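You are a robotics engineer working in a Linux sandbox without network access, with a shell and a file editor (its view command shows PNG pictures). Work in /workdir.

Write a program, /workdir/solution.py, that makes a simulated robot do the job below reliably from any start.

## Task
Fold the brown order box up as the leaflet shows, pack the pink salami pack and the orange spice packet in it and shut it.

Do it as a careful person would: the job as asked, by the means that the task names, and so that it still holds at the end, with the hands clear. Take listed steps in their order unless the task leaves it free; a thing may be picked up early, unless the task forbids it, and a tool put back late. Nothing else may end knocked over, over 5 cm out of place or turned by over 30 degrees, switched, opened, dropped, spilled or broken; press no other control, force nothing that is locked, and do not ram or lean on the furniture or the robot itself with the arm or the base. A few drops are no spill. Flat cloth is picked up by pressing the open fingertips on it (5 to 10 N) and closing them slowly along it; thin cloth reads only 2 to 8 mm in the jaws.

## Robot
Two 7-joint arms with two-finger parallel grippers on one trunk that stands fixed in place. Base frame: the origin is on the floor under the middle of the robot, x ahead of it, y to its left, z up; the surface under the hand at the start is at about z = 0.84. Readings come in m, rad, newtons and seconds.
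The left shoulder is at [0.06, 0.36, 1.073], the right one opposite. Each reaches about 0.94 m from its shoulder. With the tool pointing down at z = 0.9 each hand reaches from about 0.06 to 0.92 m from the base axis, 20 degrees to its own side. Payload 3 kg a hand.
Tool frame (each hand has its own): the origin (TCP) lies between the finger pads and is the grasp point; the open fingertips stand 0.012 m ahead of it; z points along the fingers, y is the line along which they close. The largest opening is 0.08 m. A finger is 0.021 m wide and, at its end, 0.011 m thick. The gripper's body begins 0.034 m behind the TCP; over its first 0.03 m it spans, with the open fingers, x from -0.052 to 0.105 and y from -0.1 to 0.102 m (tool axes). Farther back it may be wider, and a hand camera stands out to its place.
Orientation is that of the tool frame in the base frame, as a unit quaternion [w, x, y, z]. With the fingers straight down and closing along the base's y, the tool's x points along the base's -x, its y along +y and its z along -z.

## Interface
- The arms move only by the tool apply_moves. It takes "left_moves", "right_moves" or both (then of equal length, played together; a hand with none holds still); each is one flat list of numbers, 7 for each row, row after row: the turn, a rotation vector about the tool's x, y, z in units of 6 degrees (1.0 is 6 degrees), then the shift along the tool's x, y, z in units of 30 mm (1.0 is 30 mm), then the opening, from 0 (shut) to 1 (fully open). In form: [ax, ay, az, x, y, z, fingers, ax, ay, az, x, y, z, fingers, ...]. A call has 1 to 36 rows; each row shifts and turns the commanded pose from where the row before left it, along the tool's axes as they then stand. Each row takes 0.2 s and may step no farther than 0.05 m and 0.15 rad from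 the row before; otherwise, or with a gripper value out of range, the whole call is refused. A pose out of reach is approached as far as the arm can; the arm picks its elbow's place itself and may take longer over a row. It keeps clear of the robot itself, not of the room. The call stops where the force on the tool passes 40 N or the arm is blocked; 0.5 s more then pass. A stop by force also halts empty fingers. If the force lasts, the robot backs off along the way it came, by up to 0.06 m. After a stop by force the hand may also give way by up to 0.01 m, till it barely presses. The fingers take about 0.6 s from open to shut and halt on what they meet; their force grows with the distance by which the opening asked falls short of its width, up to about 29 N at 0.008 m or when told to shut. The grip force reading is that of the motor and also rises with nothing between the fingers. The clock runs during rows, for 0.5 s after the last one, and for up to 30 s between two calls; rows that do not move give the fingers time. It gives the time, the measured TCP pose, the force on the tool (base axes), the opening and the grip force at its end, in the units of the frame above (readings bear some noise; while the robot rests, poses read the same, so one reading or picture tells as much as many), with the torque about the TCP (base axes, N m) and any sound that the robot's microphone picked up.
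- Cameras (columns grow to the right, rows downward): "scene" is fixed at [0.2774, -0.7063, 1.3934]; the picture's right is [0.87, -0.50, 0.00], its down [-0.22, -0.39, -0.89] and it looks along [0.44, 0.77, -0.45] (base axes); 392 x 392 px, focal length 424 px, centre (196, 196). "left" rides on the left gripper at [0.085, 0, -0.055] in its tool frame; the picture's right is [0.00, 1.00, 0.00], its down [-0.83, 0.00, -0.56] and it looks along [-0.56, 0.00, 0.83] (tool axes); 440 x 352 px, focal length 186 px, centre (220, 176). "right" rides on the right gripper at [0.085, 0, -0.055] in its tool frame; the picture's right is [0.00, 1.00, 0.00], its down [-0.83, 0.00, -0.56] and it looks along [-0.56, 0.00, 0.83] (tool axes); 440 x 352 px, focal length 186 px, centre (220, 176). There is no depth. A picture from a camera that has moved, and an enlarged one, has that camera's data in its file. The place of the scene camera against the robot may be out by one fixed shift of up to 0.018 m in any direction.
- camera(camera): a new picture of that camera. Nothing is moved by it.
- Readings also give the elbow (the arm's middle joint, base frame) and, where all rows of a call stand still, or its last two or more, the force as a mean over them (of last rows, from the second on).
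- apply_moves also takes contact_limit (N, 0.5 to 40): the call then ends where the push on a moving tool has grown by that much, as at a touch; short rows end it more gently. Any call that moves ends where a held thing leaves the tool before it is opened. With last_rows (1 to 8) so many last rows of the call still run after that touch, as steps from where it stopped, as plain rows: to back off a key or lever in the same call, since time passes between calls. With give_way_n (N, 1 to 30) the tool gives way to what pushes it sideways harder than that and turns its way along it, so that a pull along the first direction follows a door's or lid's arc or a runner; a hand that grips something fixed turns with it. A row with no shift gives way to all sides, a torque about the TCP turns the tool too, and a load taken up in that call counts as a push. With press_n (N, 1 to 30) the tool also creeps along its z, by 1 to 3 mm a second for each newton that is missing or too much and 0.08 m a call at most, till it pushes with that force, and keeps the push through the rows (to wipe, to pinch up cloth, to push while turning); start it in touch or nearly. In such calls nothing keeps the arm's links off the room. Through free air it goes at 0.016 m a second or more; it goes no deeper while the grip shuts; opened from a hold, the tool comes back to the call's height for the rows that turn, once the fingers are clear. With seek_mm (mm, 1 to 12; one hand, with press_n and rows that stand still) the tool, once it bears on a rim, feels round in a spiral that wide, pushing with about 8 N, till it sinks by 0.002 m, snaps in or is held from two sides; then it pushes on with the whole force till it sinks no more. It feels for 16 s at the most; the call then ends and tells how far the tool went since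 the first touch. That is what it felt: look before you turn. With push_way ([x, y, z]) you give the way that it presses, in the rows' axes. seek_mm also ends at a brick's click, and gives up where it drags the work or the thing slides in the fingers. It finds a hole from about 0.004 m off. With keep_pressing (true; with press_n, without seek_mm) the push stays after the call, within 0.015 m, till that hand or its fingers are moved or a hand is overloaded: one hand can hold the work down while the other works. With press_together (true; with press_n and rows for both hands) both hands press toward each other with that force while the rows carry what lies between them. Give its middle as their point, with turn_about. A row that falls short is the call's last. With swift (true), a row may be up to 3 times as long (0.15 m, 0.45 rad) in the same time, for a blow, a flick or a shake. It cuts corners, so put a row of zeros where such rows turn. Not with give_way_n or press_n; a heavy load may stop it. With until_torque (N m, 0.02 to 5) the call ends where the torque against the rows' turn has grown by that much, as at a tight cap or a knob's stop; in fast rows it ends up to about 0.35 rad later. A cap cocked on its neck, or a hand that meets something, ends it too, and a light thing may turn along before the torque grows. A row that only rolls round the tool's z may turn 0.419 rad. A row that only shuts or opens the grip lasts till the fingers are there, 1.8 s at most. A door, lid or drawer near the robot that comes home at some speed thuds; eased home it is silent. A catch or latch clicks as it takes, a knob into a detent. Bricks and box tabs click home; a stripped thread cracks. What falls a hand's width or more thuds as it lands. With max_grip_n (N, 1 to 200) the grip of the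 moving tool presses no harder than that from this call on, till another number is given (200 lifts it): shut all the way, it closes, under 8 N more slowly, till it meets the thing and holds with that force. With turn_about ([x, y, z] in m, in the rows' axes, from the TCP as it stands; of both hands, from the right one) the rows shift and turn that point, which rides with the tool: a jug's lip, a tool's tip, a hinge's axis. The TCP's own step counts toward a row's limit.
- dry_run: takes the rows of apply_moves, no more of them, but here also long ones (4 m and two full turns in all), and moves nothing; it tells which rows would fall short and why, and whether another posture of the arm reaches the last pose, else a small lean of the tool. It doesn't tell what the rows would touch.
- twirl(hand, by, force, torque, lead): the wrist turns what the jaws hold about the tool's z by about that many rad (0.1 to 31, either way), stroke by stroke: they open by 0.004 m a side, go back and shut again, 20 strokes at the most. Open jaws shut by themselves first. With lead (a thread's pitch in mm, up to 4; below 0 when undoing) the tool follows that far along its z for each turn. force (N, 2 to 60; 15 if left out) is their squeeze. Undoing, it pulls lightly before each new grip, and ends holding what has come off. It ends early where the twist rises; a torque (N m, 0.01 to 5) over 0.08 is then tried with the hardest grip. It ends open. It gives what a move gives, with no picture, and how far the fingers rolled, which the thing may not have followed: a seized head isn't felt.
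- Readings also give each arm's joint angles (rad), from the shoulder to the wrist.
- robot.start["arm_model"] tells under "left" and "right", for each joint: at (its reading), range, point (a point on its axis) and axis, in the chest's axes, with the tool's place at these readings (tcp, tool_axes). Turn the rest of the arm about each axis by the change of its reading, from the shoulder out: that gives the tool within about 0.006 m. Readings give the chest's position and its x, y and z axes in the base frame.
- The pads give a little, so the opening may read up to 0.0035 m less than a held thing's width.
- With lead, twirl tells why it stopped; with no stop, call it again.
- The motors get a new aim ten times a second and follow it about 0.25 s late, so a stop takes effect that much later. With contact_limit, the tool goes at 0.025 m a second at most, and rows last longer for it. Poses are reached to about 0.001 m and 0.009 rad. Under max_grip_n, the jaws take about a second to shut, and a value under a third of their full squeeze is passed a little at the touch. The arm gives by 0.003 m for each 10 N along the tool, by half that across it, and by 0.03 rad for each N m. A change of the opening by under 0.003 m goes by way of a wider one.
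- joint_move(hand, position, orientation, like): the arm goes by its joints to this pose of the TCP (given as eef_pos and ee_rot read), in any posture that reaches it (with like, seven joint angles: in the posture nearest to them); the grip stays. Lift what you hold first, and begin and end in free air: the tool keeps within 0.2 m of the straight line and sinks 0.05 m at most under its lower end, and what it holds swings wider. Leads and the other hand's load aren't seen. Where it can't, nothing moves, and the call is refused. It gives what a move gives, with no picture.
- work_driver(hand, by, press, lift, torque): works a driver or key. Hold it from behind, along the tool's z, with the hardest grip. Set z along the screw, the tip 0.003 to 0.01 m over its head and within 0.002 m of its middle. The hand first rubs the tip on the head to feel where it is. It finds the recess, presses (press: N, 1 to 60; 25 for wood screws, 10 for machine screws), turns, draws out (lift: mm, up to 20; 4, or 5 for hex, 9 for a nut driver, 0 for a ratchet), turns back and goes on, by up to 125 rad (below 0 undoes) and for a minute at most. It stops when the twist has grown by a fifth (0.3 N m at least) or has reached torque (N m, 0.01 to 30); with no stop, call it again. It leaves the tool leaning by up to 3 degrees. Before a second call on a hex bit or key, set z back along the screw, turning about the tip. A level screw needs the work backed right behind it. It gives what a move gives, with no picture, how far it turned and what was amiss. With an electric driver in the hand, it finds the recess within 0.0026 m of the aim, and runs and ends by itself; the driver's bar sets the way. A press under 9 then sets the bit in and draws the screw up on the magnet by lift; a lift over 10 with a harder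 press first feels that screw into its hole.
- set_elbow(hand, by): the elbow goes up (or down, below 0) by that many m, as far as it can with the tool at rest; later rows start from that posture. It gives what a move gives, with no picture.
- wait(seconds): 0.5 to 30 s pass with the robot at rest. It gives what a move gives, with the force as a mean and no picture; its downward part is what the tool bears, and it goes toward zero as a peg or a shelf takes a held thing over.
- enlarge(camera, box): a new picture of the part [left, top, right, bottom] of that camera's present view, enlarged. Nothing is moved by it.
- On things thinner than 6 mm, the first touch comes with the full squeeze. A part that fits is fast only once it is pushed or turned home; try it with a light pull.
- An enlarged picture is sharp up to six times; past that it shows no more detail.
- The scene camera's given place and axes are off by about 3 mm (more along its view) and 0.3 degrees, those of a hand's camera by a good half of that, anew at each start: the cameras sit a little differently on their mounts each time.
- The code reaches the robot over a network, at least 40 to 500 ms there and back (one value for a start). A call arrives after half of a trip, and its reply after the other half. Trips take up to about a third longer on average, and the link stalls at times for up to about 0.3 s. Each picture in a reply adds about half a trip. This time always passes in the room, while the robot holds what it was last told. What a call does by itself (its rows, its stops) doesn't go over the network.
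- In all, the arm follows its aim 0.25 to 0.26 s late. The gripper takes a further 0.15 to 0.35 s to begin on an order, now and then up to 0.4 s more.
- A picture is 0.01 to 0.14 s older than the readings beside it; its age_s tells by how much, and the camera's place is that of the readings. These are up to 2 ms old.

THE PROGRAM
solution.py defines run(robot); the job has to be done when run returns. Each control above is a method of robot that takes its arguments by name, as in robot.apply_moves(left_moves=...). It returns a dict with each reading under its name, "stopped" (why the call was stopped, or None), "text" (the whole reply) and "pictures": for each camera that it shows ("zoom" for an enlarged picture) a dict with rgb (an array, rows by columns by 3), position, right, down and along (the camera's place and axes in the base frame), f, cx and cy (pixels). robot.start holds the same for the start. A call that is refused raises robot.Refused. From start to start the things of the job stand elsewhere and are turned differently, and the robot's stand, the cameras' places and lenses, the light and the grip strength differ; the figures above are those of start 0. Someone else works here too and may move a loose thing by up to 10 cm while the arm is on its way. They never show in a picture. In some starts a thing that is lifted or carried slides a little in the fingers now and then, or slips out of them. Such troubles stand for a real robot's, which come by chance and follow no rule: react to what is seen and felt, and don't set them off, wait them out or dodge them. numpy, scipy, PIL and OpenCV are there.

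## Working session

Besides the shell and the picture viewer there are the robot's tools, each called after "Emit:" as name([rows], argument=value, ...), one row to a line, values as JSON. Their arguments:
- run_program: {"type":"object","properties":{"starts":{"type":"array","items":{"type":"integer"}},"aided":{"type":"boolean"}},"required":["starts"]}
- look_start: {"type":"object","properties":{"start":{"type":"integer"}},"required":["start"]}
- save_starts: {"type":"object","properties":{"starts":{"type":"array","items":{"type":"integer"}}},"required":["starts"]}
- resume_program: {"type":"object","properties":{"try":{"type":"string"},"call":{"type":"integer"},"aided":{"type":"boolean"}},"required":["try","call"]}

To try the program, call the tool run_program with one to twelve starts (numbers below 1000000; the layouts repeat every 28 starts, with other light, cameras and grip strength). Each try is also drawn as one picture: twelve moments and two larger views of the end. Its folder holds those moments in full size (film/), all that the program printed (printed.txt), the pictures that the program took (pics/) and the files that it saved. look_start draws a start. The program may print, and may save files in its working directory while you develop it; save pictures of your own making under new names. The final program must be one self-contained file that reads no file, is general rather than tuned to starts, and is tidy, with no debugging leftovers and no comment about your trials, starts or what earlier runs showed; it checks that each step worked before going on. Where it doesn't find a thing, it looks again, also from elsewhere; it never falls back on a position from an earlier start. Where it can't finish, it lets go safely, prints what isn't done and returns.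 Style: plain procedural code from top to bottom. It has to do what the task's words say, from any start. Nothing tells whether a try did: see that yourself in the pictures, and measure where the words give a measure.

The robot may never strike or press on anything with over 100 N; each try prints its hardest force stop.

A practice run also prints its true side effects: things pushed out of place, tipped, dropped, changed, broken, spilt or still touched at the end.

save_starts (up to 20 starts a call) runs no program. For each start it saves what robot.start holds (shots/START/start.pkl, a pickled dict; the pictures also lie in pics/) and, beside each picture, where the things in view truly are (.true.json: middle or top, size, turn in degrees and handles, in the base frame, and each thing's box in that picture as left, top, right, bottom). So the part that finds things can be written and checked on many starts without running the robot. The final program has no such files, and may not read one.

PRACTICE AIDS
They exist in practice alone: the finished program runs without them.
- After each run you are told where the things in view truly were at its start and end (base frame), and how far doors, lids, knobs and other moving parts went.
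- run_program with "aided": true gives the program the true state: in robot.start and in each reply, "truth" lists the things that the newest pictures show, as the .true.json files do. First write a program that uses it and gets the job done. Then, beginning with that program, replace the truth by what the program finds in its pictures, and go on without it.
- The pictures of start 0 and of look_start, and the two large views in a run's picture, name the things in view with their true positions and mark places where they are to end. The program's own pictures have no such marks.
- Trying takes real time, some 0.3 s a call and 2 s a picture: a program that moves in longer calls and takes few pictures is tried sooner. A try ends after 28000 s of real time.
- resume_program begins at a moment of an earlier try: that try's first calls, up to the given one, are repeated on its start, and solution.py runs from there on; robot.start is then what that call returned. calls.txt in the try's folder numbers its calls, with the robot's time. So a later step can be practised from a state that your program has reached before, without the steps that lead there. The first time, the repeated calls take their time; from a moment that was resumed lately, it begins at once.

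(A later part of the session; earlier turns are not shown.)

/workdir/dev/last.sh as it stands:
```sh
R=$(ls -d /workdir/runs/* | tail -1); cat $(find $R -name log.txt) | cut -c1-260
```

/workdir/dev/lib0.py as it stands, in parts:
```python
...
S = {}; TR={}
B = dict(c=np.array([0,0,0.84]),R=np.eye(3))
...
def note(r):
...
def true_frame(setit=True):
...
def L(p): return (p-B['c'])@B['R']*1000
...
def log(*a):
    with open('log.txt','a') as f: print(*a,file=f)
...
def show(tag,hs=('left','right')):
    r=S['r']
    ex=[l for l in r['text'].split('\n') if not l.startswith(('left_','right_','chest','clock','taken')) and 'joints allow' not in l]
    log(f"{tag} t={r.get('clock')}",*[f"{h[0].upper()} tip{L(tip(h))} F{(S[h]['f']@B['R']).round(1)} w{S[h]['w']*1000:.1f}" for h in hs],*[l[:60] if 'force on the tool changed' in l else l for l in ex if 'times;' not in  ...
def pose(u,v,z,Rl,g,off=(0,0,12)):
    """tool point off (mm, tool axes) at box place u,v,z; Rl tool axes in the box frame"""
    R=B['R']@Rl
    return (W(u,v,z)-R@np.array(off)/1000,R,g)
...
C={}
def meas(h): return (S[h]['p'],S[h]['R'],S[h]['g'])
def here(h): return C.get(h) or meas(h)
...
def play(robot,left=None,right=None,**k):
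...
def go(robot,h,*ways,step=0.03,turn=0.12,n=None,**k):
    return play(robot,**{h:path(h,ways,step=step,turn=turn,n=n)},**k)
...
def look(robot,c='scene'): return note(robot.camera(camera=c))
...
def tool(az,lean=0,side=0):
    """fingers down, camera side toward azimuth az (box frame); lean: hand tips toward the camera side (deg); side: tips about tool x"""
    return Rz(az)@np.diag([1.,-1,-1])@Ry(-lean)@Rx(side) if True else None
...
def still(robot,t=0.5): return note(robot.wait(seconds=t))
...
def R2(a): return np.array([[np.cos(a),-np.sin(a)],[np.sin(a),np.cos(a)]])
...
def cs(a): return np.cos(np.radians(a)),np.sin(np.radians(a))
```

```bash
cd /workdir; sh dev/last.sh
```

```text
blank [607.1 181.1] -86.0
  push (128, 160, -1, 0) 125 expect [593.6 220.3] -56
blank [587.5 229.6] -61.0
  push (-108, 179, 0.33, -0.94) 30 expect [575.1 206.6] -55
blank [574.6 207.9] -56.0
  push (40, 251, 0, -1) 12 expect [564.8 203.3] -58
blank [564.  203.4] -58.00000000000001
hold right t=33.4 R tip[45.3  8.4  7.1] F[ 1.3 -0.8 21.7] w0.3 |  | box [-0.5  0.3  1. ] yaw -58.0 tilt 0
table t=36.2 L tip[ 20.1 272.7   0.3] F[-0.9  0.9 -0.4] w0.0 stopped in row 5 (left hand): the force on the tool changed  |  | box [-0.5  0.3  1. ] yaw -58.0 tilt 0
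up t=36.9 L tip[ 20.6 273.3   0. ] F[ 0.1 -0.4  0. ] w0.0 |  | box [-0.5  0.3  1. ] yaw -58.0 tilt 0
edge 202.1 t=39.0 L tip[ 19.9 262.5   0.4] F[-0.5 -0.   0.4] w0.0 stopped in row 8 (left hand): the force on the tool changed  |  | box [-0.1 -1.   1. ] yaw -58.0 tilt 0
pushed t=41.3 L tip[ 20.4 260.5   1.4] F[-0.2  0.2  0.1] w0.0 R tip[45.2  8.1  7.6] F[-0.2 -0.2 -0. ] w0.3 |  | box [-0.7 -1.9  2. ] yaw -58.0 tilt 0
  2 t=43.7 L tip[ 20.4 260.6   8.3] F[-0.   0.1  0.1] w0.0 |  | box [-0.7 -1.9  2. ] yaw -58.0 tilt 0
  5 t=46.1 L tip[ 20.6 260.3  18. ] F[ 0.1  0.2 -0.2] w0.0 |  | box [-0.7 -1.9  2. ] yaw -58.0 tilt 0
  10 t=48.5 L tip[ 20.3 257.7  36.1] F[-0.2 -0.1  0.2] w0.0 |  | box [-0.7 -1.9  2. ] yaw -57.0 tilt 0
  16 t=51.0 L tip[ 20.7 253.4  56.5] F[-0.1 -0.   0.1] w0.0 |  | box [-0.7 -1.9  1. ] yaw -57.0 tilt 0
  24 t=53.4 L tip[ 20.6 243.4  81.2] F[-0.1 -0.1  0.2] w0.0 |  | box [-0.7 -1.9  1. ] yaw -57.0 tilt 0
  35 t=55.8 L tip[ 20.2 224.2 108.4] F[-0.  -0.2  0.1] w0.0 |  | box [-0.7 -1.9  1. ] yaw -57.0 tilt 0
  50 t=58.2 L tip[ 20.7 189.1 144.9] F[0.2 0.1 0. ] w0.0 |  | box [-0.7 -1.9  1. ] yaw -57.0 tilt 0
  70 t=60.6 L tip[ 21.2 128.  177.2] F[-0.   0.1 -0.1] w0.0 |  | box [-0.1 -1.   1. ] yaw -57.0 tilt 0
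 t=None |  | box [-0.1 -1.   1. ] yaw -57.0 tilt 0
```

```bash
cd /workdir; ls; ls dev runs; cat dev/lib0.py; echo ------; cat dev/e.py; echo -----
```

```text
dev
pics
runs
shots
solution.py
start0
tmp
dev:
arm.py
chk.py
e.py
last.sh
lib0.py
mont.py
rect.py
t.py
top.py

runs:
003_start0
004_start14
005_start20
006_start20
007_start20
008_start20
009_start20
010_start14
011_start14
012_start14
013_start14
014_start14
015_start14
016_start14
017_start14
018_start20
019_start20
020_start20
021_start14
import numpy as np, cv2, time, pickle
from scipy.spatial.transform import Rotation as Rot
np.set_printoptions(precision=1, suppress=True, linewidth=200)
S = {}; TR={}
B = dict(c=np.array([0,0,0.84]),R=np.eye(3))
PIV={'front wall':(0,-46.4),'back wall':(0,46.4),'left outer wall':(-88.3,0),'right outer wall':(88.3,0)}
def Rz(a): return Rot.from_euler('z',a,degrees=True).as_matrix()
def Ry(a): return Rot.from_euler('y',a,degrees=True).as_matrix()
def Rx(a): return Rot.from_euler('x',a,degrees=True).as_matrix()
DOWN=np.array([[-1.,0,0],[0,1,0],[0,0,-1]])
def note(r):
    for h in ('left','right'):
        if h+'_eef_pos' in r:
            q=r[h+'_ee_rot']
            S[h]=dict(p=np.array(r[h+'_eef_pos']),R=Rot.from_quat([q[1],q[2],q[3],q[0]]).as_matrix(),w=r[h+'_gripper_width'],f=np.array(r.get(h+'_mean force',r[h+'_ft_force'])),g=S.get(h,{}).get('g',r[h+'_gripper_width']/0.08),q=r[h+'_joint angles'],gf=r[h+'_grasp_force'])
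    if 'truth' in r:
        tt=r['truth']
        tt=tt['things'] if isinstance(tt,dict) else tt
        for t in TR.values(): t['old']=True
        for t in tt: TR[t['name'].replace('brown order box ','')]=t
    S['r']=r
    return r
def true_frame(setit=True):
    b=TR['brown order box']; c=np.array(b['centre']); a=b['yaw']
    P=[];Q=[]
    for n,l in PIV.items():
        if n in TR and not TR[n].get('old'): P.append(l);Q.append(TR[n]['pivot'][:2])
    if len(P):
        Q=np.array(Q)-(np.array(P)/1000)@Rz(a)[:2,:2].T
        c[:2]=(Q.sum(0)+c[:2])/(len(P)+1)
    c[2]=0.84
    if setit: B['c']=c;B['R']=Rz(a)
    return c,a
def W(u,v,z): return B['c']+B['R']@np.array([u,v,z])/1000
def L(p): return (p-B['c'])@B['R']*1000
SH=lambda n:''.join(w[0] for w in n.split()).upper() if n not in('left wall top','right wall top') else n[0].upper()+'WT'
def angs():
    s=' '.join(f"{SH(n)}={t['now']:.0f}" for n,t in sorted(TR.items()) if 'now' in t and not t.get('old') and abs(t['now'])>0.6)
    b=TR.get('brown order box')
    if b and not b.get('old'): s+=f" | box {L(np.array(b['centre']))} yaw {b['yaw']} tilt {b.get('tilt')}"
    return s
def log(*a):
    with open('log.txt','a') as f: print(*a,file=f)
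def tip(h): return S[h]['p']+S[h]['R'][:,2]*0.012
def show(tag,hs=('left','right')):
    r=S['r']
    ex=[l for l in r['text'].split('\n') if not l.startswith(('left_','right_','chest','clock','taken')) and 'joints allow' not in l]
    log(f"{tag} t={r.get('clock')}",*[f"{h[0].upper()} tip{L(tip(h))} F{(S[h]['f']@B['R']).round(1)} w{S[h]['w']*1000:.1f}" for h in hs],*[l[:60] if 'force on the tool changed' in l else l for l in ex if 'times;' not in l],'|',angs())
def pose(u,v,z,Rl,g,off=(0,0,12)):
    """tool point off (mm, tool axes) at box place u,v,z; Rl tool axes in the box frame"""
    R=B['R']@Rl
    return (W(u,v,z)-R@np.array(off)/1000,R,g)
def line(a,b,step=0.03,turn=0.12,n=None):
    rv=Rot.from_matrix(a[1].T@b[1]).as_rotvec()
    if n is None: n=int(max(1,np.ceil(np.linalg.norm(b[0]-a[0])/step),np.ceil(np.linalg.norm(rv)/turn)))
    return [(a[0]+(b[0]-a[0])*k/n,a[1]@Rot.from_rotvec(rv*k/n).as_matrix(),b[2]) for k in range(1,n+1)]
C={}
def meas(h): return (S[h]['p'],S[h]['R'],S[h]['g'])
def here(h): return C.get(h) or meas(h)
def path(h,ways,**k):
    out=[];a=here(h)
    for b in ways: out+=line(a,b,**k);a=b
    return out
def rows(a,ps):
    out=[]
    for b in ps:
        out+=list(Rot.from_matrix(a[1].T@b[1]).as_rotvec()/np.radians(6))+list(a[1].T@(b[0]-a[0])/0.03)+[min(1,max(0,b[2]))];a=b
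    return [float(x) for x in out]
def play(robot,left=None,right=None,**k):
    P={h:list(p) for h,p in (('left',left),('right',right)) if p}
    n=max(len(p) for p in P.values())
    for p in P.values(): p+=[p[-1]]*(n-len(p))
    for i in range(0,n,36):
        r=robot.apply_moves(**{h+'_moves':rows(here(h) if i==0 else p[i-1],p[i:i+36]) for h,p in P.items()},**k)
        for h,p in P.items(): S[h]['g']=p[i:i+36][-1][2]
        note(r)
        for h,p in P.items():
            C[h]=p[i:i+36][-1]
            if r['stopped'] or 'out of reach' in r['text']: C[h]=meas(h)
            elif 'press_n' in k:
                m=meas(h); C[h]=(m[0]-S[h]['f']*np.array([.15,.15,.3])/1000,C[h][1],m[2])
        if r['stopped']: break
    return r
def go(robot,h,*ways,step=0.03,turn=0.12,n=None,**k):
    return play(robot,**{h:path(h,ways,step=step,turn=turn,n=n)},**k)
def shift(h,du,dv,dz,g=None):
    return (here(h)[0]+B['R']@np.array([du,dv,dz])/1000,here(h)[1],S[h]['g'] if g is None else g)
def look(robot,c='scene'): return note(robot.camera(camera=c))
def zoom(robot,c,p,half=0.15):
    pic=LAST.get(c) if c=='scene' else None
    if pic is None: pic=LAST[c]=robot.camera(camera=c)['pictures'][c]
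    d=p-pic['position'];z=d@pic['along'];x=pic['cx']+pic['f']*(d@pic['right'])/z;y=pic['cy']+pic['f']*(d@pic['down'])/z;s=pic['f']*half/z
    H,Wd=pic['rgb'].shape[:2]
    return note(robot.enlarge(camera=c,box=[int(max(0,x-s)),int(max(0,y-s)),int(min(Wd,x+s)),int(min(H,y+s))]))
LAST={}
def tool(az,lean=0,side=0):
    """fingers down, camera side toward azimuth az (box frame); lean: hand tips toward the camera side (deg); side: tips about tool x"""
    return Rz(az)@np.diag([1.,-1,-1])@Ry(-lean)@Rx(side) if True else None
def Fb(h): return S[h]['f']@B['R']
def still(robot,t=0.5): return note(robot.wait(seconds=t))
def hold(robot,h,u,v,Rl,g,off,force=22,z=3):
    """press tool point off on the card"""
    go(robot,h,pose(u,v,z+8,Rl,g,off),step=0.02)
    go(robot,h,pose(u,v,z-6,Rl,g,off),contact_limit=2,step=0.004)
    for k in range(4):
        still(robot); f=Fb(h)
        if abs(f[2]-force)<2.5 and np.hypot(f[0],f[1])<2: break
        go(robot,h,shift(h,f[0]*0.25,f[1]*0.25,-(force-f[2])*0.35),step=0.002)
    show('hold '+h,[h])
def R2(a): return np.array([[np.cos(a),-np.sin(a)],[np.sin(a),np.cos(a)]])
SHOULDER={'left':np.array([.06,.36]),'right':np.array([.06,-.36])}
HALF=[(12,-107.5),(85,-107.5),(102,-103.5),(127.5,-88.5),(127.5,-48),(149,-48),(216,-41.5),(216,41.5),(149,48),(127.5,48),(127.5,88.5),(102,103.5),(100,117),(128,147),(128,172),(77,190),(72,197),(72,232),(66,245),(52,251)]
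OUT=np.array(HALF+[(-u,v) for u,v in HALF[::-1]],float)
COM=np.array([0,50.]);RHO=120.
PUSH=[(s*u,v,s*a,b) for s in(1,-1) for u,v,a,b in [(40,251,0,-1),(72,222,-1,0),(128,160,-1,0),(108,179,-.33,-.94),(127.5,-72,-1,0),(65,-107.5,0,1),(216,-22,-1,0),(216,22,-1,0),(198,42,0,-1),(198,-42,0,1),(155,44,0,-1),(155,-44,0,1)]]+[(0,251,0,-1)]
def pushed(c,a,k,s):
    """blank pose after pushing edge place k by s mm"""
    p=np.array(PUSH[k][:2])-COM;n=np.array(PUSH[k][2:],float);m=p[0]*n[1]-p[1]*n[0]
    t=s/(1+m*m/RHO**2);w=t*m/RHO**2
    com=c+R2(a)@COM+R2(a+w/2)@n*t*np.sinc(w/2/np.pi)
    return com-R2(a+w)@COM,a+w
def plan_push(c,a,cg,ag,bad):
    cost=lambda c,a:np.sum((c+R2(a)@COM-cg-R2(ag)@COM)**2)+(RHO*(a-ag))**2*1.5+bad(c,a)
    best=(cost(c,a)*0.9,None,0)
    for k in range(len(PUSH)):
        for s in (6,12,20,30,45,60,80,100,125,150):
            c2,a2=pushed(c,a,k,s)
            if max(np.linalg.norm(x+R2(y)@(np.array(PUSH[k][:2])-20*np.array(PUSH[k][2:]))-SHOULDER['left']*1000) for x,y in((c,a),(c2,a2)))>790 or abs(a2-a)>0.6 or bad(c2,a2)>bad(c,a)+300: break
            best=min(best,(cost(c2,a2),k,s),key=lambda b:b[0])
    return best[1:]
def do_push(robot,k,s,z=0.6):
    c,a=B['c'][:2]*1000,np.arctan2(B['R'][1,0],B['R'][0,0]);Rw=Rz(180)@np.diag([1.,-1,-1])
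    def at(s,gap,z):
        c2,a2=pushed(c,a,k,s);n=R2(a2)@PUSH[k][2:];p=c2+R2(a2)@PUSH[k][:2]-n*(gap+9*abs(n[0])+14*abs(n[1]))
        return (np.r_[p/1000,0.84+(z+12)/1000],Rw,0)
    go(robot,'left',at(0,8,40),step=0.045); go(robot,'left',at(0,8,6),at(0,8,z),step=0.02)
    play(robot,left=[at(0,0,z)]+[at(x,0,z) for x in np.linspace(0,s,int(s/12)+2)[1:]]+[at(s,0,z),at(s,6,z),at(s,8,40)])
    return pushed(c,a,k,s)
def arrange(robot,cg,ag,edge,tray):
    def bad(c,a):
        P=c+OUT@R2(a).T
        return 100*max(0,135-np.linalg.norm(P-tray,axis=1).min())**2+100*max(0,edge+60-(c+R2(a)@COM)[0])**2
    for i in range(14):
        look(robot);true_frame();c,a=B['c'][:2]*1000,np.arctan2(B['R'][1,0],B['R'][0,0])
        log('blank',c,np.degrees(a))
        if np.linalg.norm(c-cg)<9 and abs(a-ag)<0.07: break
        k,s=plan_push(c,a,cg,ag,bad)
        if k is None: break
        c2,a2=do_push(robot,k,s); log('  push',PUSH[k],s,'expect',c2,round(np.degrees(a2)))
def cs(a): return np.cos(np.radians(a)),np.sin(np.radians(a))
------
def run(robot):
    note(robot.start); look(robot); true_frame()
    arrange(robot,np.array([570,200.]),np.radians(-58),503,np.array([639,-165.]))
    # back chain
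    T=tool(180); off=(0,14,12) if (T[:,1]@[0,-1,0])>0 else (0,-14,12)
    go(robot,'left',pose(20,262,60,T,0,off),step=0.045)
    H=tool(-90,lean=25)
    go(robot,'right',pose(60,-20,120,H,0),pose(45,0,40,H,0),step=0.045)
    hold(robot,'right',45,0,H,0,(9,0,12),24)
    P=lambda r,z,g=0,off=off:pose(20,46.4+r,z,T,g,off)
    go(robot,'left',P(213,8),step=0.02); go(robot,'left',P(213,-4),step=0.003,contact_limit=2); z0=L(tip('left'))[2]; show('table',['left'])
    go(robot,'left',P(213,z0+.6)); show('up',['left'])
    go(robot,'left',P(198,z0+.6),contact_limit=2,step=0.002); Lm=L(S['left']['p']+S['left']['R']@np.array(off)/1000)[1]-46.4; show('edge %.1f'%Lm,['left'])
    d=2.5
    go(robot,'left',P(Lm-d,z0+.6),step=0.001); still(robot); show('pushed')
    a0=0
    for a in (2,5,10,16,24,35,50,70):
        play(robot,left=[P(Lm*cs(t)[0]-d,z0+.6+(Lm-min(14,max(0,t-20)))*cs(t)[1]) for t in np.linspace(a0,a,5)[1:]]); still(robot); show('  %d'%a,['left']); a0=a
    look(robot); show('',[])
-----
```

```bash
cd /workdir; cat runs/021_start14/calls.txt; sh dev/last.sh; cat dev/chk.py
```

```text
1 0.1 s camera
2 0.2 s camera
3 3.1 s apply_moves
4 4.3 s apply_moves
5 7.8 s apply_moves
6 7.9 s camera
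7 9.8 s apply_moves
8 10.9 s apply_moves
9 12.9 s apply_moves
10 12.9 s camera
11 14.4 s apply_moves
12 15.6 s apply_moves
13 17.4 s apply_moves
14 17.4 s camera
15 19.9 s apply_moves
16 22.4 s apply_moves
17 23.4 s apply_moves
18 24.8 s apply_moves
19 25.8 s wait
20 27.4 s apply_moves
21 28.4 s wait
22 29.6 s apply_moves
23 30.6 s wait
24 31.6 s apply_moves
25 32.7 s wait
26 33.4 s apply_moves
27 34.6 s apply_moves
28 36.2 s apply_moves
29 36.9 s apply_moves
30 39.0 s apply_moves
31 40.2 s apply_moves
32 41.3 s wait
33 42.6 s apply_moves
34 43.7 s wait
35 45.0 s apply_moves
36 46.1 s wait
37 47.5 s apply_moves
38 48.5 s wait
39 49.9 s apply_moves
40 51.0 s wait
41 52.3 s apply_moves
42 53.4 s wait
43 54.7 s apply_moves
44 55.8 s wait
45 57.2 s apply_moves
46 58.2 s wait
47 59.6 s apply_moves
48 60.6 s wait
49 60.7 s camera
blank [607.1 181.1] -86.0
  push (128, 160, -1, 0) 125 expect [593.6 220.3] -56
blank [587.5 229.6] -61.0
  push (-108, 179, 0.33, -0.94) 30 expect [575.1 206.6] -55
blank [574.6 207.9] -56.0
  push (40, 251, 0, -1) 12 expect [564.8 203.3] -58
blank [564.  203.4] -58.00000000000001
hold right t=33.4 R tip[45.3  8.4  7.1] F[ 1.3 -0.8 21.7] w0.3 |  | box [-0.5  0.3  1. ] yaw -58.0 tilt 0
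table t=36.2 L tip[ 20.1 272.7   0.3] F[-0.9  0.9 -0.4] w0.0 stopped in row 5 (left hand): the force on the tool changed  |  | box [-0.5  0.3  1. ] yaw -58.0 tilt 0
up t=36.9 L tip[ 20.6 273.3   0. ] F[ 0.1 -0.4  0. ] w0.0 |  | box [-0.5  0.3  1. ] yaw -58.0 tilt 0
edge 202.1 t=39.0 L tip[ 19.9 262.5   0.4] F[-0.5 -0.   0.4] w0.0 stopped in row 8 (left hand): the force on the tool changed  |  | box [-0.1 -1.   1. ] yaw -58.0 tilt 0
pushed t=41.3 L tip[ 20.4 260.5   1.4] F[-0.2  0.2  0.1] w0.0 R tip[45.2  8.1  7.6] F[-0.2 -0.2 -0. ] w0.3 |  | box [-0.7 -1.9  2. ] yaw -58.0 tilt 0
  2 t=43.7 L tip[ 20.4 260.6   8.3] F[-0.   0.1  0.1] w0.0 |  | box [-0.7 -1.9  2. ] yaw -58.0 tilt 0
  5 t=46.1 L tip[ 20.6 260.3  18. ] F[ 0.1  0.2 -0.2] w0.0 |  | box [-0.7 -1.9  2. ] yaw -58.0 tilt 0
  10 t=48.5 L tip[ 20.3 257.7  36.1] F[-0.2 -0.1  0.2] w0.0 |  | box [-0.7 -1.9  2. ] yaw -57.0 tilt 0
  16 t=51.0 L tip[ 20.7 253.4  56.5] F[-0.1 -0.   0.1] w0.0 |  | box [-0.7 -1.9  1. ] yaw -57.0 tilt 0
  24 t=53.4 L tip[ 20.6 243.4  81.2] F[-0.1 -0.1  0.2] w0.0 |  | box [-0.7 -1.9  1. ] yaw -57.0 tilt 0
  35 t=55.8 L tip[ 20.2 224.2 108.4] F[-0.  -0.2  0.1] w0.0 |  | box [-0.7 -1.9  1. ] yaw -57.0 tilt 0
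  50 t=58.2 L tip[ 20.7 189.1 144.9] F[0.2 0.1 0. ] w0.0 |  | box [-0.7 -1.9  1. ] yaw -57.0 tilt 0
  70 t=60.6 L tip[ 21.2 128.  177.2] F[-0.   0.1 -0.1] w0.0 |  | box [-0.1 -1.   1. ] yaw -57.0 tilt 0
 t=None |  | box [-0.1 -1.   1. ] yaw -57.0 tilt 0
from arm import *
exec(open('/workdir/dev/lib0.py').read())
import cv2
def poly(pts,step=4):
    pts=np.array(pts,float);lo,hi=pts.min(0),pts.max(0)
    g=np.stack(np.meshgrid(np.arange(lo[0],hi[0],step),np.arange(lo[1],hi[1],step)),-1).reshape(-1,2)
    g=[p for p in g if cv2.pointPolygonTest(pts.astype('f4'),tuple(p),False)>0]
    for a,b in zip(pts,np.roll(pts,-1,0)): g+=list(np.linspace(a,b,int(np.linalg.norm(b-a)/2)+2))
    g=np.array(g);return np.c_[g,np.full(len(g),1.5)]
rect=lambda u0,u1,v0,v1:[(u0,v0),(u1,v0),(u1,v1),(u0,v1)]
EAR=[(85,49.5),(124,49.5),(127.5,53),(127.5,88.5),(102,103.5),(85,104.5)]
WING=[(77,109),(90,112),(100,117),(110,125),(120,136),(128,147),(128,172),(77,190)]
PAN={'base':(None,None,None,poly(rect(-88,88,-46,46))),
 'FW':('base',(0,-46.4),(-1,0),poly(rect(-85,85,-107.5,-46.4))),'BW':('base',(0,46.4),(1,0),poly(rect(-85,85,46.4,107.3))),
 'LID':('BW',(0,107.3),(1,0),poly(rect(-77,77,107.3,197))),'TF':('LID',(0,197),(1,0),poly([(-72,197),(72,197),(72,232),(66,245),(52,251),(-52,251),(-66,245),(-72,232)]))}
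for n,s_ in (('L',-1),('R',1)):
    m=lambda P,t=1:poly([(s_*u,t*v) for u,v in P])
    PAN[n+'FE']=('FW',(s_*84.9,0),(0,-s_),m(EAR,-1));PAN[n+'BE']=('BW',(s_*84.9,0),(0,-s_),m(EAR));PAN[n+'LW']=('LID',(s_*77,0),(0,-s_),m(WING))
    PAN[n+'OW']=('base',(s_*88.3,0),(0,-s_),m(rect(88.3,149.3,-48,48)));PAN[n+'WT']=(n+'OW',(s_*149.3,0),(0,-s_),m(rect(149.3,156.1,-44,44)));PAN[n+'IW']=(n+'WT',(s_*156.1,0),(0,-s_),m(rect(156.1,216,-43,43)))
def card(A):
    T={};out={}
    for n,(par,pv,ax,P) in PAN.items():
        if par is None: R,t=np.eye(3),np.zeros(3)
        else:
            r=Rot.from_rotvec(np.r_[ax,0]*np.radians(A.get(n,0))).as_matrix();p=np.r_[pv,1.5];R0,t0=T[par];R,t=R0@r,t0+R0@(p-r@p)
        T[n]=(R,t);out[n]=P@R.T+t
    return out
def parts(g):
    w=g*40;o={'body':(-22,22,-102,102,46,120),'bulge':(-31,31,-35,35,70,120),'block':(-52,-30,-25,25,52,95),'cam':(72,110,-15,15,60,97),'stalk':(30,80,-5,5,78,110),'wrist':(-44,44,-44,44,120,280)}
    for s_,n in ((1,'+'),(-1,'-')):
        f=lambda a,b:tuple(sorted((s_*(w+a),s_*(w+b))))
        o['pad'+n]=(-9,9,*f(0,14),0,19);o['mid'+n]=(-10,10,*f(8,21),19,31);o['up'+n]=(-10,10,*f(13,26),31,46)
    return o
def local(P,ps):
    q=(P-L(ps[0]))@(B['R'].T@ps[1]);return np.c_[q[:,:2],12-q[:,2]]
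def bdist(q,b):
    b=np.array(b).reshape(3,2);d=np.maximum(b[:,0]-q,q-b[:,1]);return (np.linalg.norm(np.maximum(d,0),axis=1)+np.minimum(d.max(1),0)).min()
def surf(ps):
    o={}
    for n,b in parts(ps[2]).items():
        g=np.stack(np.meshgrid(*[np.linspace(b[2*i],b[2*i+1],int((b[2*i+1]-b[2*i])/9)+2) for i in range(3)]),-1).reshape(-1,3)
        o[n]=np.c_[g[:,:2],12-g[:,2]]@(B['R'].T@ps[1]).T+L(ps[0])
    return o
def near(ps,pts,lim=10,skip=()):
    out=[]
    for n,P in pts.items():
        q=local(P,ps)
        d=sorted((bdist(q,b),k) for k,b in parts(ps[2]).items())
        out+=[(round(x),k,n) for x,k in d[:2] if x<lim and n not in skip]
    return ' '.join(f'{k}/{n}={x}' for x,k,n in sorted(out)[:6])
Q={h:AM[h]['at'] for h in AM}
def check(tag,A,**H):
    s=tag+': ';pts=card(A)
    for h,ps in H.items():
        q=AM[h]['at'];p0,R0,_,_=fk(h,q)
        for b in line((p0,R0,0),ps,step=0.05,turn=0.2): q,e=ik(h,b[0],b[1],q,8)
        q,e=ik(h,ps[0],ps[1],q);Q[h]=q
        low=min((P[:,2].min(),k) for k,P in surf(ps).items() if k[:3] not in('pad','mid'))
        s+=f"{h[0].upper()}[{'OK' if e<1e-3 else 'FAR%.0f'%(e*1000)} j4={q[3]:.2f} low {low[1]} {low[0]:.0f} | {near(ps,pts)}] "
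    if len(H)==2: s+='arms %.0f hands %s'%(gap(Q['left'],Q['right'])[0],near(H['left'],surf(H['right']),30)[:40])
    print(s)
def frame(x,y,a): B['c']=np.array([x,y,.84]);B['R']=Rz(a)
```

```bash
cd /workdir; python3 - <<'E'
s=open('dev/lib0.py').read()
i=s.index('def hold(');j=s.index('def R2(')
s=s[:i]+'''def press(robot,h,force,n=6):
    """keep pressing straight down"""
    R=here(h)[1]
    r=robot.apply_moves(**{h+'_moves':[0,0,0,0,0,0,S[h]['g']]*n},press_n=force,push_way=[float(x) for x in R.T@[0,0,-1]],keep_pressing=True)
    note(r);C[h]=meas(h);return r
def hold(robot,h,u,v,Rl,g,off,force=22,z=3):
    """press tool point off on the card"""
    go(robot,h,pose(u,v,z+3,Rl,g,off),step=0.02)
    press(robot,h,force,8)
    show('hold '+h,[h])
def err(h,ps): return ((S[h]['p']-ps[0])@B['R']*1000).round(1),np.degrees(Rot.from_matrix(ps[1].T@S[h]['R']).as_rotvec()).round(1)
def exact(robot,h,ps,**k):
    go(robot,h,ps,**k)
    for i in range(3):
        log('   err',*err(h,ps))
        if np.linalg.norm(S[h]['p']-ps[0])<0.0004: break
        C[h]=meas(h);go(robot,h,ps)
def pt(h,off): return L(S[h]['p']+S[h]['R']@np.array(off)/1000)
'''+s[j:]
open('dev/lib0.py','w').write(s)
E
cat > dev/e.py <<'E'
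def run(robot):
    note(robot.start); look(robot); true_frame()
    # back chain
    T=tool(180); sy=1 if (T[:,1]@[0,-1,0])>0 else -1; off=(0,14*sy,12)
    go(robot,'left',pose(20,262,60,T,0,off),step=0.045)
    H=tool(-90,lean=25)
    go(robot,'right',pose(60,-20,120,H,0),pose(45,0,40,H,0),step=0.045)
    hold(robot,'right',45,0,H,0,(9,0,12),24)
    P=lambda r,z,g=0,off=off:pose(20,46.4+r,z,T,g,off)
    exact(robot,'left',P(213,8),step=0.02); exact(robot,'left',P(213,.8));show('down')
    go(robot,'left',P(198,.8),contact_limit=2,step=0.002); Lm=pt('left',off)[1]-46.4; show('edge %.1f'%Lm)
    d=2.5
    go(robot,'left',P(Lm-d,.8),step=0.001); still(robot); show('pushed')
    a0=0
    for a in (2,5,10,16,24,35,50,70):
        play(robot,left=[P(Lm*cs(t)[0]-d,.8+(Lm-min(14,max(0,t-20)))*cs(t)[1]) for t in np.linspace(a0,a,5)[1:]]); look(robot); show('  %d'%a,['left']); a0=a
    show('')
E
cat dev/lib0.py dev/e.py > solution.py
```

```text
(no output)
```

Emit:
resume_program(try="021_start14", call=14, aided=true)

```text
start 14: the program ran to its end; ended at 46 s after 28 calls; force stops 0; side effects: order is still touched; picture: runs/022_start14/film.png
truly, at the start (base frame, m): brown order box middle [0.607, 0.181, 0.841], turned -86.0 degrees; pink salami pack middle [0.621, -0.201, 0.853], turned -22.0 degrees; brown order box inside top [0.611, 0.181, 0.843], turned -86.0 degrees; orange spice packet middle [0.662, -0.13, 0.852], turned -31.0 degrees; small steel tray middle [0.639, -0.165, 0.846], turned -26.0 degrees; brown order box right inner wall middle [0.619, -0.004, 0.841], turned to -0.0 degrees (shut 90.0, open 0.0); brown order box right wall top middle [0.617, 0.028, 0.841], turned to -0.0 degrees (shut 90.0, open 0.0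); brown order box right front ear middle [0.539, 0.071, 0.841], turned to -0.0 degrees (shut 90.0, open 0.0); brown order box left front ear middle [0.525, 0.281, 0.841], turned to -0.0 degrees (shut 90.0, open 0.0); brown order box right outer wall middle [0.615, 0.062, 0.841], turned to -0.0 degrees (shut 90.0, open 0.0); brown order box left outer wall middle [0.599, 0.3, 0.841], turned to -0.0 degrees (shut 90.0, open 0.0); brown order box front wall middle [0.531, 0.176, 0.841], turned to 0.0 degrees (shut 90.0, open 0.0); brown order box left wall top middle [0.597, 0.334, 0.841], turned to -0.0 degrees (shut 90.0, open 0.0); brown order box left inner wall middle [0.595, 0.366, 0.841], turned to -0.0 degrees (shut 90.0, open 0.0); brown order box right back ear middle [0.689, 0.081, 0.841], turned to 0.0 degrees (shut 90.0, open 0.0); brown order box left back ear middle [0.676, 0.291, 0.841], turned to 0.0 degrees (shut 90.0, open 0.0)
truly, at the end (base frame, m): brown order box middle [0.565, 0.203, 0.841], turned -57.0 degrees; pink salami pack middle [0.621, -0.201, 0.853], turned -22.0 degrees; brown order box inside top [0.568, 0.205, 0.843], turned -57.0 degrees; orange spice packet middle [0.662, -0.13, 0.852], turned -31.0 degrees; brown order box right outer wall middle [0.63, 0.103, 0.841], turned to 0.0 degrees (shut 90.0, open 0.0); brown order box back wall middle [0.63, 0.245, 0.841], turned to 0.0 degrees (shut 90.0, open 0.0); brown order box front wall middle [0.501, 0.161, 0.842], turned to 0.1 degrees (shut 90.0, open 0.0); brown order box right back ear middle [0.685, 0.156, 0.842], turned to 0.0 degrees (shut 90.0, open 0.0); brown order box right front ear middle [0.559, 0.074, 0.842], turned to 0.0 degrees (shut 90.0, open 0.0); brown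 order box right wall top middle [0.648, 0.075, 0.842], turned to 0.0 degrees (shut 90.0, open 0.0); brown order box right inner wall middle [0.666, 0.047, 0.842], turned to -0.0 degrees (shut 90.0, open 0.0); brown order box lid middle [0.692, 0.286, 0.848], turned to 8.3 degrees (shut 90.0, open 0.0); brown order box right lid wing middle [0.746, 0.203, 0.848], turned to 0.0 degrees (shut 90.0, open 0.0); brown order box left outer wall middle [0.5, 0.303, 0.841], turned to 0.0 degrees (shut 90.0, open 0.0); brown order box left back ear middle [0.571, 0.332, 0.842], turned to 0.0 degrees (shut 90.0, open 0.0); brown order box left front ear middle [0.444, 0.25, 0.842], turned to 0.0 degrees (shut 90.0, open 0.0)
truly, parts that move: brown order box right inner wall turns from 90 (shut) to 0 (open) degrees: -0 at the start, -0 to -0 on the way, -0 at the end; brown order box right wall top turns from 90 (shut) to 0 (open) degrees: -0 at the start, -0 to -0 on the way, 0 at the end; brown order box right front ear turns from 90 (shut) to 0 (open) degrees: -0 at the start, -0 to -0 on the way, 0 at the end; brown order box left front ear turns from 90 (shut) to 0 (open) degrees: -0 at the start, -0 to -0 on the way, 0 at the end; brown order box right outer wall turns from 90 (shut) to 0 (open) degrees: -0 at the start, -0 to -0 on the way, 0 at the end; brown order box left outer wall turns from 90 (shut) to 0 (open) degrees: -0 at the start, -0 to -0 on the way, 0 at the end; brown order box front wall turns from 90 (shut) to 0 (open) degrees: 0 at the start, 0 to 0.1 on the way, 0.1 at the end; brown order box left wall top turns from 90 (shut) to 0 (open) degrees: -0 at the start, -0 to -0 on the way, 0 at the end
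```

```bash
cd /workdir; sh dev/last.sh
```

```text
hold right t=25.7 R tip[45.7  9.3  7.1] F[ 2.3 -7.  19.4] w0.0 |  | box [-0.4  0.7  1. ] yaw -57.0 tilt 0
   err [ 1.1 -0.7  1. ] [ 0.1  0.1 -0.2]
   err [0.3 0.1 0. ] [ 0.1  0.1 -0.2]
   err [-0.7  0.5  0.3] [ 0.1  0.1 -0.2]
   err [ 0.1 -0.   0. ] [ 0.  -0.4  0.2]
down t=29.4 L tip[ 20.2 273.4   0.8] F[ 0.1  0.3 -1.2] w0.2 R tip[45.7  9.5  7.1] F[ 4.  -7.5 23.3] w0.0 |  | box [-0.4  0.7  1. ] yaw -57.0 tilt 0
edge 202.4 t=31.5 L tip[ 20.3 262.8   1.8] F[1.1 2.4 0.9] w0.2 R tip[45.6  9.5  7.1] F[ 3.1 -7.6 21.7] w0.0 stopped in row 8 (left hand): the force on the tool changed  |  | box [-0.4  0.7  1. ] yaw -57.0 tilt 0
pushed t=33.7 L tip[ 19.8 262.5   1.5] F[2.  6.4 1.7] w0.2 R tip[45.5  9.6  7.1] F[ 2.5 -7.2 22.8] w0.0 |  | box [-0.4  0.7  1. ] yaw -57.0 tilt 0
  2 t=None L tip[ 19.1 262.4   6.2] F[-0.2  4.6 -0.3] w0.2 | BW=1 L=1 | box [-0.4  0.7  1. ] yaw -57.0 tilt 0
  5 t=None L tip[ 19.2 261.5  17.4] F[-0.2  5.2  0.3] w0.2 | BW=2 L=3 TF=1 | box [-0.4  0.7  1. ] yaw -57.0 tilt 0
  10 t=None L tip[ 18.9 259.2  34.9] F[-0.3  5.2  1.6] w0.2 | BW=5 L=6 TF=2 | box [-0.4  0.7  1. ] yaw -57.0 tilt 0
  16 t=None L tip[ 18.9 254.   56.1] F[-0.3  5.3  1.3] w0.2 | BW=8 L=9 TF=4 | box [-0.4  0.7  1. ] yaw -57.0 tilt 0
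  24 t=None L tip[ 18.8 244.2  80.6] F[-1.5  6.3  1.8] w0.2 | BW=11 L=14 TF=7 | box [-0.4  0.7  1. ] yaw -57.0 tilt 0
  35 t=None L tip[ 18.9 225.4 108.5] F[-0.7  3.8  1.5] w0.2 | BW=12 L=26 TF=8 | box [-0.4  0.7  1. ] yaw -57.0 tilt 0
  50 t=None L tip[ 20.1 188.8 143.6] F[-0.1 -0.7  1.1] w0.2 | L=8 | box [-0.4  0.7  1. ] yaw -57.0 tilt 0
  70 t=None L tip[ 20.3 127.3 176.4] F[ 0.1  0.9 -0.1] w0.2 | L=8 | box [-0.4  0.7  1. ] yaw -57.0 tilt 0
 t=None L tip[ 20.3 127.3 176.4] F[ 0.1  0.9 -0.1] w0.2 R tip[45.3  9.6  7.1] F[ 3.7 -5.5 24.3] w0.0 | L=8 | box [-0.4  0.7  1. ] yaw -57.0 tilt 0
```

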